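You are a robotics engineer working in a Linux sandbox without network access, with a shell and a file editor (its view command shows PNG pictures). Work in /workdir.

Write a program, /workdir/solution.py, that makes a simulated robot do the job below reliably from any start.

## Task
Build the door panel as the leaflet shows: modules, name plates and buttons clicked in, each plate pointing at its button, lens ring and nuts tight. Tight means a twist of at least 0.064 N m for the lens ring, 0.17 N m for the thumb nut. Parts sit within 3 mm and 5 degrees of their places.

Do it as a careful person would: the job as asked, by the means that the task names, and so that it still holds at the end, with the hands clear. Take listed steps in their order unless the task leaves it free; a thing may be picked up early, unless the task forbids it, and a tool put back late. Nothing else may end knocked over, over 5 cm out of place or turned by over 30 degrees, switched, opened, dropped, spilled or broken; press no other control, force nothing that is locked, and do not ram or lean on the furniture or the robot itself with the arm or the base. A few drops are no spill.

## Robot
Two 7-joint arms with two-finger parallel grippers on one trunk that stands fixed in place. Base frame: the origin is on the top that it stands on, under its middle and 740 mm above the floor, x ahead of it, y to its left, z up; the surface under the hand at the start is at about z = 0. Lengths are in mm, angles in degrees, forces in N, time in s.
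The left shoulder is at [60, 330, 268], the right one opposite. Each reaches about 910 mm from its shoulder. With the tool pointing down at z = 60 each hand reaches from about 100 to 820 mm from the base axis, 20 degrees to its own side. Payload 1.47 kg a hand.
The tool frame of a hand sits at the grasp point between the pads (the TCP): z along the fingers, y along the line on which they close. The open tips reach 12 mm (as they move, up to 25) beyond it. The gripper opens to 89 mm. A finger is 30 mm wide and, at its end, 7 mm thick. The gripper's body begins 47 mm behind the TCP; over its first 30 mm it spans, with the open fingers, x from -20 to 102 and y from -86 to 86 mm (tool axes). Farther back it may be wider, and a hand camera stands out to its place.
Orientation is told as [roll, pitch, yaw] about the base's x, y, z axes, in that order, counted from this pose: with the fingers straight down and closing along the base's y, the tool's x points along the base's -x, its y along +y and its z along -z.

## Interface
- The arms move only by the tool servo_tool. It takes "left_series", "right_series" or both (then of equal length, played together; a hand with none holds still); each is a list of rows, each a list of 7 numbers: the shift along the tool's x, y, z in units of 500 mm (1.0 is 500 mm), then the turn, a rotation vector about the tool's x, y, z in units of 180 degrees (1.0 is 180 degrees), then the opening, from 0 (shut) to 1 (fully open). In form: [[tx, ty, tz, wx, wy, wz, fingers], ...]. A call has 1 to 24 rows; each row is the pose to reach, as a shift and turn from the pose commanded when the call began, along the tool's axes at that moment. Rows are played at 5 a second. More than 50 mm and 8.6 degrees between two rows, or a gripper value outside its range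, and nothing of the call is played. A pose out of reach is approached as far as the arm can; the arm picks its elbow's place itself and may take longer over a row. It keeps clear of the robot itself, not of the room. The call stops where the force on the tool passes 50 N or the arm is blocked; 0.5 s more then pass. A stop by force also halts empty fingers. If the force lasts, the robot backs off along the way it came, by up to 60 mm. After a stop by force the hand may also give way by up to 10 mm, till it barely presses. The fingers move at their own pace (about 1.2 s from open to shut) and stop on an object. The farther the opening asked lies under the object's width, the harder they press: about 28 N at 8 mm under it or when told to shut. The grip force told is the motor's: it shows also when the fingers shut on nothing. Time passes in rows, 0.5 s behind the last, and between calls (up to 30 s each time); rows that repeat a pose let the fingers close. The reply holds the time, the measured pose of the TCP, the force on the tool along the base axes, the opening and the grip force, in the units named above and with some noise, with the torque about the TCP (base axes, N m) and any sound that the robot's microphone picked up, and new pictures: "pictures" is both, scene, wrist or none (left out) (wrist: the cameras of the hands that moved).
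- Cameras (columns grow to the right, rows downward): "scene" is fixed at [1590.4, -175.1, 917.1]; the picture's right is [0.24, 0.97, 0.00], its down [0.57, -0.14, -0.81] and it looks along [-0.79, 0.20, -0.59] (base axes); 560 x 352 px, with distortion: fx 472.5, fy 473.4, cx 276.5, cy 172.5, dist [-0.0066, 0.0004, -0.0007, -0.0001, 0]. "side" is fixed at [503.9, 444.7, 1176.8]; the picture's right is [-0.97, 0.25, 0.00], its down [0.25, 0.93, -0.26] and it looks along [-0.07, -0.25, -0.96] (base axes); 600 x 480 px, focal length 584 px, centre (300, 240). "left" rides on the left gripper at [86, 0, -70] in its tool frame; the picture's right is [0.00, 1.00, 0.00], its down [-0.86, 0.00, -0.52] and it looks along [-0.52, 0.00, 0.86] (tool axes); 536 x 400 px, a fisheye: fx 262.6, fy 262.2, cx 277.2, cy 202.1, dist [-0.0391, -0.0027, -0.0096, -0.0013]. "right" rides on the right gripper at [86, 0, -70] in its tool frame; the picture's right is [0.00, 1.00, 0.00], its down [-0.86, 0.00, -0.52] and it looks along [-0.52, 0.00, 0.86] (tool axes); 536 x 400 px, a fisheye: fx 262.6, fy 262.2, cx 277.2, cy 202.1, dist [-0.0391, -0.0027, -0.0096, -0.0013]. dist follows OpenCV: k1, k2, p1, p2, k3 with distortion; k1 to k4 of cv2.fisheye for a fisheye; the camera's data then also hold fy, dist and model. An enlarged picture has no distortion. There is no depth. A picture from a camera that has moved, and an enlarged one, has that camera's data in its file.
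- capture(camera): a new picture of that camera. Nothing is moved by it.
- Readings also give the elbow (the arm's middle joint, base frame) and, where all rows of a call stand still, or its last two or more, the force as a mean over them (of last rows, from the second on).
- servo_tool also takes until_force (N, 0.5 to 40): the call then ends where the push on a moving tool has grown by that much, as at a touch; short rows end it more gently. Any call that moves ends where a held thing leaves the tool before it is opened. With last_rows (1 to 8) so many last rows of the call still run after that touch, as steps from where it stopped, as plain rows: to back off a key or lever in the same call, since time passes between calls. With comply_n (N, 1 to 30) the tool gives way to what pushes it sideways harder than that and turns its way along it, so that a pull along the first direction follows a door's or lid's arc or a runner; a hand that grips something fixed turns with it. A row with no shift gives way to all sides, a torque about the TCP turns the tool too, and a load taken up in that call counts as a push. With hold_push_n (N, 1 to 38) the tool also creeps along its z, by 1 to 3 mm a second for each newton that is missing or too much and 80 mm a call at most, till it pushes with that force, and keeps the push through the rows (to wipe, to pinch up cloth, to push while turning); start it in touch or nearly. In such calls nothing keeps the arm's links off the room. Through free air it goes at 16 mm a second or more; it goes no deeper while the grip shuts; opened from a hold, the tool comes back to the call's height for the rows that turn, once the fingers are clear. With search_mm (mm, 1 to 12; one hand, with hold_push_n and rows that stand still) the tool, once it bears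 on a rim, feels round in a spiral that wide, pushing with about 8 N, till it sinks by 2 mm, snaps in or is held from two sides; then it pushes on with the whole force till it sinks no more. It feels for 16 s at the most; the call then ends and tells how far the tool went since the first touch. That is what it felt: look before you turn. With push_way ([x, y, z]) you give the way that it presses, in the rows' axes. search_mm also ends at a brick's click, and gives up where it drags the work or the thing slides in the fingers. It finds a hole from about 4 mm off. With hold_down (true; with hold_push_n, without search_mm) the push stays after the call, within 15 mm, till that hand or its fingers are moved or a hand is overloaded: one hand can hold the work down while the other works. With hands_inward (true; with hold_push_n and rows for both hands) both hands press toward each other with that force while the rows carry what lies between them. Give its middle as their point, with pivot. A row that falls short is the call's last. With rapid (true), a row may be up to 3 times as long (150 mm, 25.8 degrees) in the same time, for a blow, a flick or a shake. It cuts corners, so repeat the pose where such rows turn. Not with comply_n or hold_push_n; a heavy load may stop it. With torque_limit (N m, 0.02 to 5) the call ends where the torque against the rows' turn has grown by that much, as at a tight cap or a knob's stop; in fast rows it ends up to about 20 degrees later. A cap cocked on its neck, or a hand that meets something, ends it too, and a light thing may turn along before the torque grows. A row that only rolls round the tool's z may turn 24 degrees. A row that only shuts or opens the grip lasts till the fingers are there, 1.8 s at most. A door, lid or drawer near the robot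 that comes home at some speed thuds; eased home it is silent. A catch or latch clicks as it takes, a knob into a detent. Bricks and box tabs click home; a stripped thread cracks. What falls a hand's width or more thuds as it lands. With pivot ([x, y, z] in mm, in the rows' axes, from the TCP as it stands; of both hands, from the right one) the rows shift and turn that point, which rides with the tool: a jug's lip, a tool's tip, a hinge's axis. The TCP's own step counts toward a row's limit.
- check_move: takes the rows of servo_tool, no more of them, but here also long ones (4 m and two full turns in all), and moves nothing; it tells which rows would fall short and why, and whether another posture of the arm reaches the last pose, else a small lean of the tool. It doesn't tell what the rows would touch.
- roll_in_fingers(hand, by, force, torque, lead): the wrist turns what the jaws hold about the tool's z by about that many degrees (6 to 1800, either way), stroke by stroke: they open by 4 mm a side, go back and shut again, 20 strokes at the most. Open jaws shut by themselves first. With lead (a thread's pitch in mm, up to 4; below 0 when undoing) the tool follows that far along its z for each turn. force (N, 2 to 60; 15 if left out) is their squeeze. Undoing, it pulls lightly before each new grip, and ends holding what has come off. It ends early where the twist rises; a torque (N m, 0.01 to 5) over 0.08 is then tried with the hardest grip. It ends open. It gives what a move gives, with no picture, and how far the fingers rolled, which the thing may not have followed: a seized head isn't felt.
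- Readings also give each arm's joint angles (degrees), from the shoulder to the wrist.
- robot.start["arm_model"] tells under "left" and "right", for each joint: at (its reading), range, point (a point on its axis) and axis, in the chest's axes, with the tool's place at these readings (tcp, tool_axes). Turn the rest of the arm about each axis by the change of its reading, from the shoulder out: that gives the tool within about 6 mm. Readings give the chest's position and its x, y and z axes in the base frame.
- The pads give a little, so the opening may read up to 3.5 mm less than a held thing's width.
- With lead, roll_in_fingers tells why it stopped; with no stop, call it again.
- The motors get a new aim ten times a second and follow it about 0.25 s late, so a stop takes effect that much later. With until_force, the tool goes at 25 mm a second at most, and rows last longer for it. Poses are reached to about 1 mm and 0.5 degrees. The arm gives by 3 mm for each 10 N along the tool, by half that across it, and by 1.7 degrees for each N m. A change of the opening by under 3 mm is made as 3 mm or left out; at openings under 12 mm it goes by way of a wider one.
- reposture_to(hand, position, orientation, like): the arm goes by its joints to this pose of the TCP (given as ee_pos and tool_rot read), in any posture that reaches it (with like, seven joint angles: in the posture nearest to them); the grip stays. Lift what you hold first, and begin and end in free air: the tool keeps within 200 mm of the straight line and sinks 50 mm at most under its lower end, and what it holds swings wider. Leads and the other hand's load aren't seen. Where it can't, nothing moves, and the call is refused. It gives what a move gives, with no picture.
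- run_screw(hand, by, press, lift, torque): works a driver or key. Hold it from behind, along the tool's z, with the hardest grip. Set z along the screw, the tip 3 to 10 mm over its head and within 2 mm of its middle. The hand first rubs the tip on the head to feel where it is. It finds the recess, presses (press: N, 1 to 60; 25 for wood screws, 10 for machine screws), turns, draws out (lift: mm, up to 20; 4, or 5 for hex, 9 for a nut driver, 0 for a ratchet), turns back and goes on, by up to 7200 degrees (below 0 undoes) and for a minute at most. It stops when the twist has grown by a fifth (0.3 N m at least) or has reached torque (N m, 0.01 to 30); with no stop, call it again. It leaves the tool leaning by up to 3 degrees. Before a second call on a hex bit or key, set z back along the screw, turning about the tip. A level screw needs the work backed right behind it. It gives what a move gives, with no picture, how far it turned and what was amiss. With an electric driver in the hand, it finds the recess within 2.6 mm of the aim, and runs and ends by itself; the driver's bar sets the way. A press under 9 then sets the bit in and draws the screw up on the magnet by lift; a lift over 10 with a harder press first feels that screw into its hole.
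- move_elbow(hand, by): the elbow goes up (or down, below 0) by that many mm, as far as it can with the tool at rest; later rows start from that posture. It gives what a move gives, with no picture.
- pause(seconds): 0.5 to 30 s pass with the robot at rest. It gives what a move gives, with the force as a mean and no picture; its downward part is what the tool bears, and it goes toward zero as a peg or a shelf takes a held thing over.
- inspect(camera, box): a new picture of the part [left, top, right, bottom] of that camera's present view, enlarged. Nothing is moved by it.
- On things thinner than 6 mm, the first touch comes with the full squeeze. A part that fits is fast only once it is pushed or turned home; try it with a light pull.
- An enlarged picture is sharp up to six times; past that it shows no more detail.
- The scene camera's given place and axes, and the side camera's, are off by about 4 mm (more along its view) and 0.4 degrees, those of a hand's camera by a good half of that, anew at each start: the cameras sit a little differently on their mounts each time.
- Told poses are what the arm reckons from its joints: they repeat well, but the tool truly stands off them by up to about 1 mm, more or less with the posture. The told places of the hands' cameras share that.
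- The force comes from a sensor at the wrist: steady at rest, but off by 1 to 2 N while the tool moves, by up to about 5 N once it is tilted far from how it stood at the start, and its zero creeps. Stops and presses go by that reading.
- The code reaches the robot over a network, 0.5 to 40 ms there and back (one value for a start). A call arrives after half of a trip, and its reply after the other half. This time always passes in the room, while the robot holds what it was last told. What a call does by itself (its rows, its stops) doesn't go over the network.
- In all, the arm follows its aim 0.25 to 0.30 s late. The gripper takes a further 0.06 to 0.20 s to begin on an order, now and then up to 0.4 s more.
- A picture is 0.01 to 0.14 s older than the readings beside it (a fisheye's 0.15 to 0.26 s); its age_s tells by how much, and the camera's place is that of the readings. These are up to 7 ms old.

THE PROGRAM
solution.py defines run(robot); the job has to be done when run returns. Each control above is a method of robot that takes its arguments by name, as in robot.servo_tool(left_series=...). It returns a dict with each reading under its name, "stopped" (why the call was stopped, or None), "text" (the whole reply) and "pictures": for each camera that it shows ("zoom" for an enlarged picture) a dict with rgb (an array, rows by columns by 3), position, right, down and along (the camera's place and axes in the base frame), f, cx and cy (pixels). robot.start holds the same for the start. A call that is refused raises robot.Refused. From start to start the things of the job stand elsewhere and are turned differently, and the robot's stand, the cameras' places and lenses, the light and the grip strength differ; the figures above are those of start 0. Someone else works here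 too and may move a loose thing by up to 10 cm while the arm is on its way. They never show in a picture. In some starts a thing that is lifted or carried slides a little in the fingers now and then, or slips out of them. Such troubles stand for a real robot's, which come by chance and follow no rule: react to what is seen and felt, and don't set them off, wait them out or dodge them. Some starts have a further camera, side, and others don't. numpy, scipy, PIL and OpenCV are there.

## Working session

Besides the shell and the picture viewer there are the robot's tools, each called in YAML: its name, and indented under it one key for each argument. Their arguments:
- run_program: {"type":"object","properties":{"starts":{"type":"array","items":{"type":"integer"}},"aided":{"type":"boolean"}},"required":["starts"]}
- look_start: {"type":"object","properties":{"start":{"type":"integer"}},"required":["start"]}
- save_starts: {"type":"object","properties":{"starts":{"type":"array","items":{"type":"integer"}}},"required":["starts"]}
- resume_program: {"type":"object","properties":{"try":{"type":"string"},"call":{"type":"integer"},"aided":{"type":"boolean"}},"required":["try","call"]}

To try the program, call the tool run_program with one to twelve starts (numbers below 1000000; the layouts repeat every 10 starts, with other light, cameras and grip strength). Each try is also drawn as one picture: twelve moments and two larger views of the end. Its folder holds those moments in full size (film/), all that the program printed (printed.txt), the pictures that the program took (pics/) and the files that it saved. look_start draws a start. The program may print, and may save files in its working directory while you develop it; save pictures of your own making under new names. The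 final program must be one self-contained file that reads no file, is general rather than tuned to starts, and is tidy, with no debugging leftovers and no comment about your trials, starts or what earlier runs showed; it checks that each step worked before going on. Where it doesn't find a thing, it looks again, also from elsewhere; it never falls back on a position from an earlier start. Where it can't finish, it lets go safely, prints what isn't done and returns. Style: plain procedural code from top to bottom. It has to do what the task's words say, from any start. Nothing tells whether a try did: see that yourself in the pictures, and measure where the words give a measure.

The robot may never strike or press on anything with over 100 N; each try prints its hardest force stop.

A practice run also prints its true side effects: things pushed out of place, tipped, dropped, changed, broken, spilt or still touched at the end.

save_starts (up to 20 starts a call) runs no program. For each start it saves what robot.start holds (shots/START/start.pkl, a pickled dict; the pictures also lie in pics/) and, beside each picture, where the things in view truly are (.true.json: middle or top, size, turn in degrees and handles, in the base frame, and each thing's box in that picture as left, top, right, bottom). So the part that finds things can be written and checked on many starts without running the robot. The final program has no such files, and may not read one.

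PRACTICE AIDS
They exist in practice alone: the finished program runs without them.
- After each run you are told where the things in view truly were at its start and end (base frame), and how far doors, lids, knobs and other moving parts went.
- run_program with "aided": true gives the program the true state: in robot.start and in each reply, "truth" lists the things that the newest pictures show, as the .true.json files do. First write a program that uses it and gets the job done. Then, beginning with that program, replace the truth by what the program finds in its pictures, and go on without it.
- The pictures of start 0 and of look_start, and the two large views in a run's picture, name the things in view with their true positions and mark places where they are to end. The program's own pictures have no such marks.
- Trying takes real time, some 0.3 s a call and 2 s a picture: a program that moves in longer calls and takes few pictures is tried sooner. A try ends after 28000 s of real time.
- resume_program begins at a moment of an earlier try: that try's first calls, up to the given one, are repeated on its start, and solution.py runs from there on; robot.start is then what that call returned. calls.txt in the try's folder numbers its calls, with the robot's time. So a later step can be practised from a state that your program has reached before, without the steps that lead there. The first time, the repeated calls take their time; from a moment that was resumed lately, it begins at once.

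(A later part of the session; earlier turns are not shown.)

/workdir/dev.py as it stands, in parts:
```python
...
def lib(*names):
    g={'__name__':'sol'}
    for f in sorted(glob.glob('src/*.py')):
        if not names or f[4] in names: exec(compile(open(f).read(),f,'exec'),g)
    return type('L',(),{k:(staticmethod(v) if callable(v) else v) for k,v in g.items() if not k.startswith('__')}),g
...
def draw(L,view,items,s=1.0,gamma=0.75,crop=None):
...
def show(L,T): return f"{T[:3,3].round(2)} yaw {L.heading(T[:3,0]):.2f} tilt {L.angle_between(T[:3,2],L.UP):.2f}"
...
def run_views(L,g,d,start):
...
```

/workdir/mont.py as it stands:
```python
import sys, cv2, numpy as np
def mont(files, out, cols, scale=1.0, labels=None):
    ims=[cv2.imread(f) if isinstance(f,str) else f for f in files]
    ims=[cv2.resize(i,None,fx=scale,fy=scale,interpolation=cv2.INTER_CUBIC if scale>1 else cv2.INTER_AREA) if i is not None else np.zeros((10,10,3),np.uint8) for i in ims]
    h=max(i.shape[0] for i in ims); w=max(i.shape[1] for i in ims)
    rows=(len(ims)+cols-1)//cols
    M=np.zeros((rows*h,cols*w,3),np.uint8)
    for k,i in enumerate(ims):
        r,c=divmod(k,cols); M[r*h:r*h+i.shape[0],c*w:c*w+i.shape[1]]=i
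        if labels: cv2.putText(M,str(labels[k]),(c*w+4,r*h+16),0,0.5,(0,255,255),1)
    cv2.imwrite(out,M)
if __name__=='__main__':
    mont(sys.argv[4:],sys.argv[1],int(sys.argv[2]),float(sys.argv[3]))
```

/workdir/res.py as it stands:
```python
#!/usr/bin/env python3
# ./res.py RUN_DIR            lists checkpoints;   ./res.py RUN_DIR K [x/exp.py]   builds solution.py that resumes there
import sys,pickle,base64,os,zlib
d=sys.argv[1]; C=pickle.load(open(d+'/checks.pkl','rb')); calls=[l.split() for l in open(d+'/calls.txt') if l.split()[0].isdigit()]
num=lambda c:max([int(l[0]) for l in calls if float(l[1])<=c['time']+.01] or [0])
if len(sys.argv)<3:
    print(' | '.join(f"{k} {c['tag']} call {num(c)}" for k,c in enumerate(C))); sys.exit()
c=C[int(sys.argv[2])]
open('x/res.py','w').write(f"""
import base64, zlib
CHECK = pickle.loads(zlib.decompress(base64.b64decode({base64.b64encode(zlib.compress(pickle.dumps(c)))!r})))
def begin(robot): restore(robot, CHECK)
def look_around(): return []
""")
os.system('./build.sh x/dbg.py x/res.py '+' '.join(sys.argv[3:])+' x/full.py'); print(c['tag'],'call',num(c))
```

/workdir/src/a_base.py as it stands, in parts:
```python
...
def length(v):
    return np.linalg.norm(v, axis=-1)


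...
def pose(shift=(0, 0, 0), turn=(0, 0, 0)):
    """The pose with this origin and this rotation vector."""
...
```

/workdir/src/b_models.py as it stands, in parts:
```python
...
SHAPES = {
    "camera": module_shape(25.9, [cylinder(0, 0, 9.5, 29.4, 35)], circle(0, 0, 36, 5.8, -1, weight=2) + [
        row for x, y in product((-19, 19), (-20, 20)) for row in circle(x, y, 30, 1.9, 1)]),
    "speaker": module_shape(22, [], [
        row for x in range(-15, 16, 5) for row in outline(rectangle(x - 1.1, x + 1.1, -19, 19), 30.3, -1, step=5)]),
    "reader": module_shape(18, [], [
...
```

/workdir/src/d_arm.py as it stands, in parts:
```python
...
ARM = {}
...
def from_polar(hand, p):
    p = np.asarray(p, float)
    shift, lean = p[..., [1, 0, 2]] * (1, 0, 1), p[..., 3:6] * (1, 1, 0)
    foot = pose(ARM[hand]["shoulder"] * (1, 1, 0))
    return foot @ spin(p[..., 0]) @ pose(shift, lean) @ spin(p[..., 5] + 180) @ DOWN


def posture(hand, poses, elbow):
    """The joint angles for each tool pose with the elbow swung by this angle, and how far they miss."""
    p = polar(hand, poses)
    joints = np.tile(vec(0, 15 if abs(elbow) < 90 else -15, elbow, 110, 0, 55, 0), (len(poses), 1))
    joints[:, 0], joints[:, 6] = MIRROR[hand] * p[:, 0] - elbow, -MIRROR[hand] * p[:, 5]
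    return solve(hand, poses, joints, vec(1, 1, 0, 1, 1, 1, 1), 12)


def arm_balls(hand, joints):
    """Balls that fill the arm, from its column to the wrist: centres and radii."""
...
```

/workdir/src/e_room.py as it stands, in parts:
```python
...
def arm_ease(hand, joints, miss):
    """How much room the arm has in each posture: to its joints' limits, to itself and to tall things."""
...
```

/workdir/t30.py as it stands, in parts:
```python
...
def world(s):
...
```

```bash
cd /workdir; ./lg.py runs/026_start60 550 740; ./lg.py runs/026_start64 224 354; awk '$2>560 && $2<572' runs/026_start60/calls.txt; ./res.py runs/026_start60; python3 - <<'E'
from dev import *
np.set_printoptions(suppress=True,linewidth=200)
L,g=lib(); V,th=run_views(L,g,'runs/026_start60',60)
print([(t['name'],show(L,t['pose'])) for t in th if t['kind'] in('leaflet','panel') or 'green' in t['name']])
W=[v for v in V if v['time']>552 and v['tag'].startswith('confirm')]; lf=[t for t in th if t['kind']=='leaflet'][0]; ims=[]
for v in W[:4]:
    T=[T for n,k,T,h in v['things'] if n=='green plate'][0]; ims.append(draw(L,v,[(L.SHAPES['plate'],T)],.75))
S=[v for v in V if v['tag'].startswith('overview')]
for v in S[4:8]: ims.append(draw(L,v,[(L.SHAPES['leaflet'],lf['pose']),(L.SHAPES['trunk'],L.pose())],.75))
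mont(ims,'v/a.png',4)
print(L.ARM['left']['range'].tolist())
E
```

```text
   550 press 1.00 d[0.7 0.1 0.6] r[-0.2 0.3 0.2] heard: snap | F[-0.2, -1.3, 35.2]
green plate t=552 right c13.0 w30 A[ 85 340 32 13 7 -62] B[ 66 625 40 -7 13 29]
   566 confirm 0.53 d[-0.4 0.6 0. ] r[ 0. -0. -0.1]
green plate: the fingers met something on the way to the green plate
green plate t=570 left c13.0 w30 A[-84 323 32 -14 -4 107] B[-19 277 40 -14 4 74]
   593 confirm 0.45 d[-0.1 -0.1 -0. ] r[0. 0. 0.2]
green plate: the fingers met something on the way to the green plate
green plate t=598 left c13.3 w30 A[-84 323 32 -14 -5 -72] B[-14 473 32 -14 -5 -71]
   617 confirm 0.03 d[-0.6 -1.9 0. ] r[-0. 0. 0.]
green plate: the green plate is not where it was
green plate t=630 right c14.1 w30 A[ 85 340 32 13 7 118] B[ 66 620 40 -15 0 -91]
   656 confirm 0.05 d[-2.1 0.9 -0. ] r[-0. -0. 0.1]
green plate: the green plate is not where it was
green plate t=678 right c15.6 w30 A[ 85 340 32 13 7 -62] B[ 66 625 40 -7 13 29]
   701 confirm 0.50 d[-0.3 0.2 0. ] r[-0. 0. -0.2]
green plate: the fingers met something on the way to the green plate
green plate t=706 left c16.1 w30 A[-84 323 32 -14 -4 107] B[-19 277 40 -14 4 74]
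   727 confirm 0.46 d[0.2 0.1 0. ] r[0. 0. 0.1]
green plate: the fingers met something on the way to the green plate
Not done: the fingers met something on the way to the green plate
end 738.4 real 1097 done 6
camera t=224 right c1.6 w54 A[ 3 529 48 0 0 28] B[ 22 479 64 0 0 -67]
   264 confirm 0.71 d[ 0.2 -0.3 0. ] r[ 0. 0.1 -0.1]
   268 grip 0.00 d[-0.1 0.1 -0.4] r[ 0. -0.3 -0. ]
   274 in hand 0.59 d[-0.1 -0.2 -0.5] r[-0. 0.1 -0. ]
   274 panel 0.44 d[-0.1 -0.1 0.1] r[ 0. 0. -0.]
   277 touch 0.00 d[-0.1 -0.3 14.8] r[-0.1 -0.2 0.1] row 9 : TOUCH F[-0.9, -0.4, -0.2]
   281 search 0.00 d[0.4 0.7 5.2] r[-0.5 -0.5 0.6] since the first touch: [-0.8, -0.6, -9.6] | row 2 : it sank and bears again, or is held from two sides F[0.2, 0.3, 0.3]
   285 panel 0.52 d[-0.2 0.4 0.3] r[ 0. -0. -0.]
   285 seated 0.59 d[ 0. -0.1 5. ] r[-0.8 -0.5 0.4]
speaker t=292 right c2.5 w54 A[-14 440 43 13 8 -57] B[ 30 456 66 -14 -4 105]
   297 confirm 0.76 d[-0.4 -0. -0. ] r[-0. -0. -0.2]
   301 grip -10.30 d[-0.4 -0.5 -0.2] r[-0. -0.2 -0.1]
speaker: the fingers did not close on the speaker
speaker t=318 right c2.2 w54 A[-18 512 43 -12 -9 -55] B[ 30 456 66 -14 -4 -75]
   324 confirm 0.75 d[ 0.3 -0.1 0. ] r[ 0. -0.1 -0.1]
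   330 grip 0.00 d[ 0.2 0.2 -0.2] r[ 0.1 -0.3 0.1]
   336 in hand 0.59 d[ 0.2 -0.1 0.2] r[-0.1 -0.1 -0. ]
   336 panel 0.58 d[0. 0.2 0.6] r[ 0. -0. -0.1]
   342 touch 0.00 d[0.1 0.2 4.9] r[ 0.2 -0.2 0.2] row 16 : TOUCH F[-0.5, -0.2, -0.1]
   346 panel 0.53 d[-0.2 0.3 0.3] r[ 0. 0. -0.1]
   346 seated 0.60 d[ 0.1 -0. 4.8] r[0.1 0.3 0. ]
   353 press 0.00 d[ 0.3 -0.9 -3.7] r[ 0.8 0.2 -0.1] F[-0.9, 0.0, 24.5]
   354 press 1.00 d[-0.1 -0. 0.1] r[ 0.2 0.2 -0. ] heard: snap | row 2 : the force on the tool passed its limit at 71 N (the readings are from after the stop) F[-1.2, 0.1
344 562.9 s check_move
345 565.5 s servo_tool
346 565.5 s inspect
347 566.8 s servo_tool
348 568.1 s servo_tool
349 570.1 s servo_tool
0 camera call 194 | 1 speaker call 221 | 2 reader call 245 | 3 ring call 269 | 4 white plate call 287 | 5 yellow plate call 315 | 6 green plate call 343 | 7 green plate call 349 | 8 green plate call 358 | 9 green plate call 377 | 10 green plate call 403 | 11 green plate call 412
[('leaflet', '[ 306.46 -163.72    6.74] yaw 124.38 tilt 60.36'), ('panel', '[424.38   0.06   7.98] yaw 135.04 tilt 0.01'), ('green plate', '[85.01  6.25  0.01] yaw 23.04 tilt 0.01')]
[[-175.0, 175.0], [-116.0, 118.0], [-175.0, 175.0], [-3.0, 181.0], [-175.0, 175.0], [-95.0, 178.0], [-175.0, 175.0]]
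```

View /workdir/v/a.png

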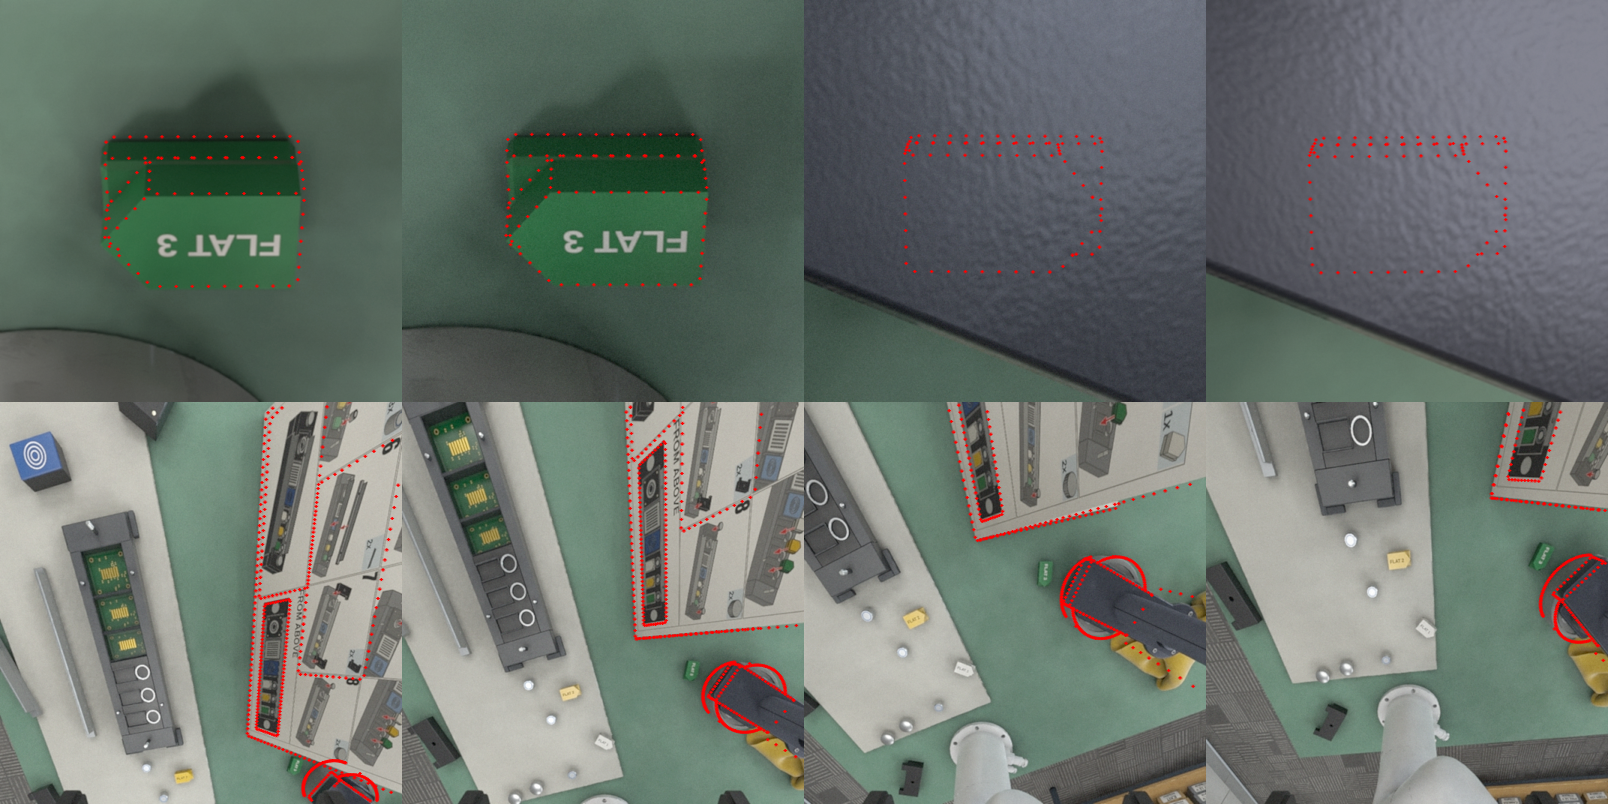

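```bash
cd /workdir; cat > t43.py <<'E'
from t30 import *
L,g=world(1)
tg=[(89,538,38),(91,489,38),(78,540,41),(75,610,38),(78,661,30),(72,740,40),(85,600,120),(80,560,250)]
R=np.concatenate([L.posture('right',L.from_polar('right',(*t,0,0,0))[None],0)[0] for t in tg]); rb,rr=L.arm_balls('right',R)
def room(q):
    b,r=L.arm_balls('left',q); return (L.length(rb[:,:,None]-b[0][None,None])-rr[:,None]-r).min((1,2)).round()
print('drifted',room(np.array([[-15.6, -24.1, -37.7, 109.6, -14.4, 90.2, 14.2]])))
for rad,z in((380,380),(430,330),(470,380)):
  for e in(0,50,80,115,155,-115,-155):
    q,m=L.posture('left',L.from_polar('left',(65,rad,z,0,0,0))[None],e); print(rad,z,e,m.round(),q[0].round(),room(q),L.arm_ease('left',q,m).round())
E
python3 t43.py; python3 mont.py v/a.png 2 1.2 start0/pics/000_left.png runs/026_start63/pics/000_left.png runs/026_start63/film/07*.png runs/026_start61/film/08*.png
```

```text
drifted [-40.   0.  20.   8. -35.  47. -65.   7.]
380 380 0 [0.] [-65. -18.   0. 110.   0.  88.   0.] [-19.  30.   3.   4. -43.   3. -88. -31.] [66.]
380 380 50 [0.] [-138.  -36.   50.  109.   27.   95.  -26.] [ 10.  55.  17.   6. -31.  -5. -79. -76.] [32.]
380 380 80 [189.] [-165.  -49.   80.  112.   55.   83.  -53.] [  3.  49.  26. -11. -38. -18. -30. -13.] [-100.]
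380 380 115 [149.] [-162.   45.  115.  113.  -42.   90.   35.] [  3.  50.  63.  53.   4.  63. -29.  53.] [-100.]
380 380 155 [0.] [-213.   20.  155.  110.   -9.   89.    8.] [  5.  54.  50.  41. -12.  47. -43.  41.] [-43.]
380 380 -115 [149.] [  32.   45. -115.  113.   42.   90.  -35.] [-63. -14. -16. -13. -35.  15. -85. -66.] [-100.]
380 380 -155 [0.] [  83.   20. -155.  110.    9.   89.   -8.] [  4.  37.  62.  54.  -1.  40. -40. -23.] [15.]
430 330 0 [0.] [-65. -10.   0. 110.  -0.  79.   0.] [ -8.  41.   9.  10. -43.   3. -80. -25.] [66.]
430 330 50 [0.] [-122.  -16.   50.  110.   12.   80.  -11.] [ 16.  60.  47.  23. -17.   8. -60. -18.] [48.]
430 330 80 [79.] [-171.  -50.   80.  106.   49.   90.  -42.] [  2.  49.  36.  -5. -35. -16. -32.   1.] [-100.]
430 330 115 [0.] [-157.   38.  115.  108.  -34.   90.   29.] [  4.  50.  65.  54.   6.  60. -27.  55.] [13.]
430 330 155 [0.] [-217.   11.  155.  110.   -5.   79.    4.] [  6.  55.  50.  41. -12.  46. -44.  41.] [-47.]
430 330 -115 [0.] [  27.   38. -115.  108.   34.   90.  -29.] [-56.  -8.  -1.  -2. -29.  25. -99. -56.] [55.]
430 330 -155 [0.] [  87.   11. -155.  110.    5.   79.   -4.] [ 21.  56.  61.  53.  -2.  39. -31.  16.] [15.]
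470 380 0 [0.] [-65.  -1.   0.  93.  -0.  88.   0.] [  3.  52.  16.  10. -43.   3. -71. -19.] [55.]
470 380 50 [0.] [-116.   -1.   50.   93.    1.   88.   -1.] [ 19.  63.  60.  36.  -8.  18. -33.  26.] [54.]
470 380 80 [0.] [-162.  -22.   80.   92.   22.   92.  -17.] [  3.  50.  63.  48.   4.  34. -42. -16.] [8.]
470 380 115 [0.] [-179.    2.  115.   93.   -2.   88.    1.] [  1.  49.  57.  47.  -3.  61. -35.  47.] [-9.]
470 380 155 [0.] [-220.    1.  155.   93.   -0.   88.    0.] [  7.  56.  50.  41. -12.  45. -44.  41.] [-50.]
470 380 -115 [0.] [  49.    2. -115.   93.    2.   88.   -1.] [ -5.  30.  73.  65.  13.  49. -27.  33.] [55.]
470 380 -155 [0.] [  90.    1. -155.   93.    0.   88.   -0.] [ 26.  71.  60.  53.  -3.  39. -32.  48.] [15.]
```

```bash
cd /workdir && wc -l src/*.py
```

```text
   96 src/a_base.py
  181 src/b_models.py
  160 src/c_fit.py
   81 src/d_arm.py
   81 src/e_room.py
  232 src/f_move.py
  100 src/g_find.py
   57 src/g_look.py
  259 src/h_scene.py
  150 src/i_plan.py
  118 src/j_hand.py
  203 src/k_build.py
 1718 total
```

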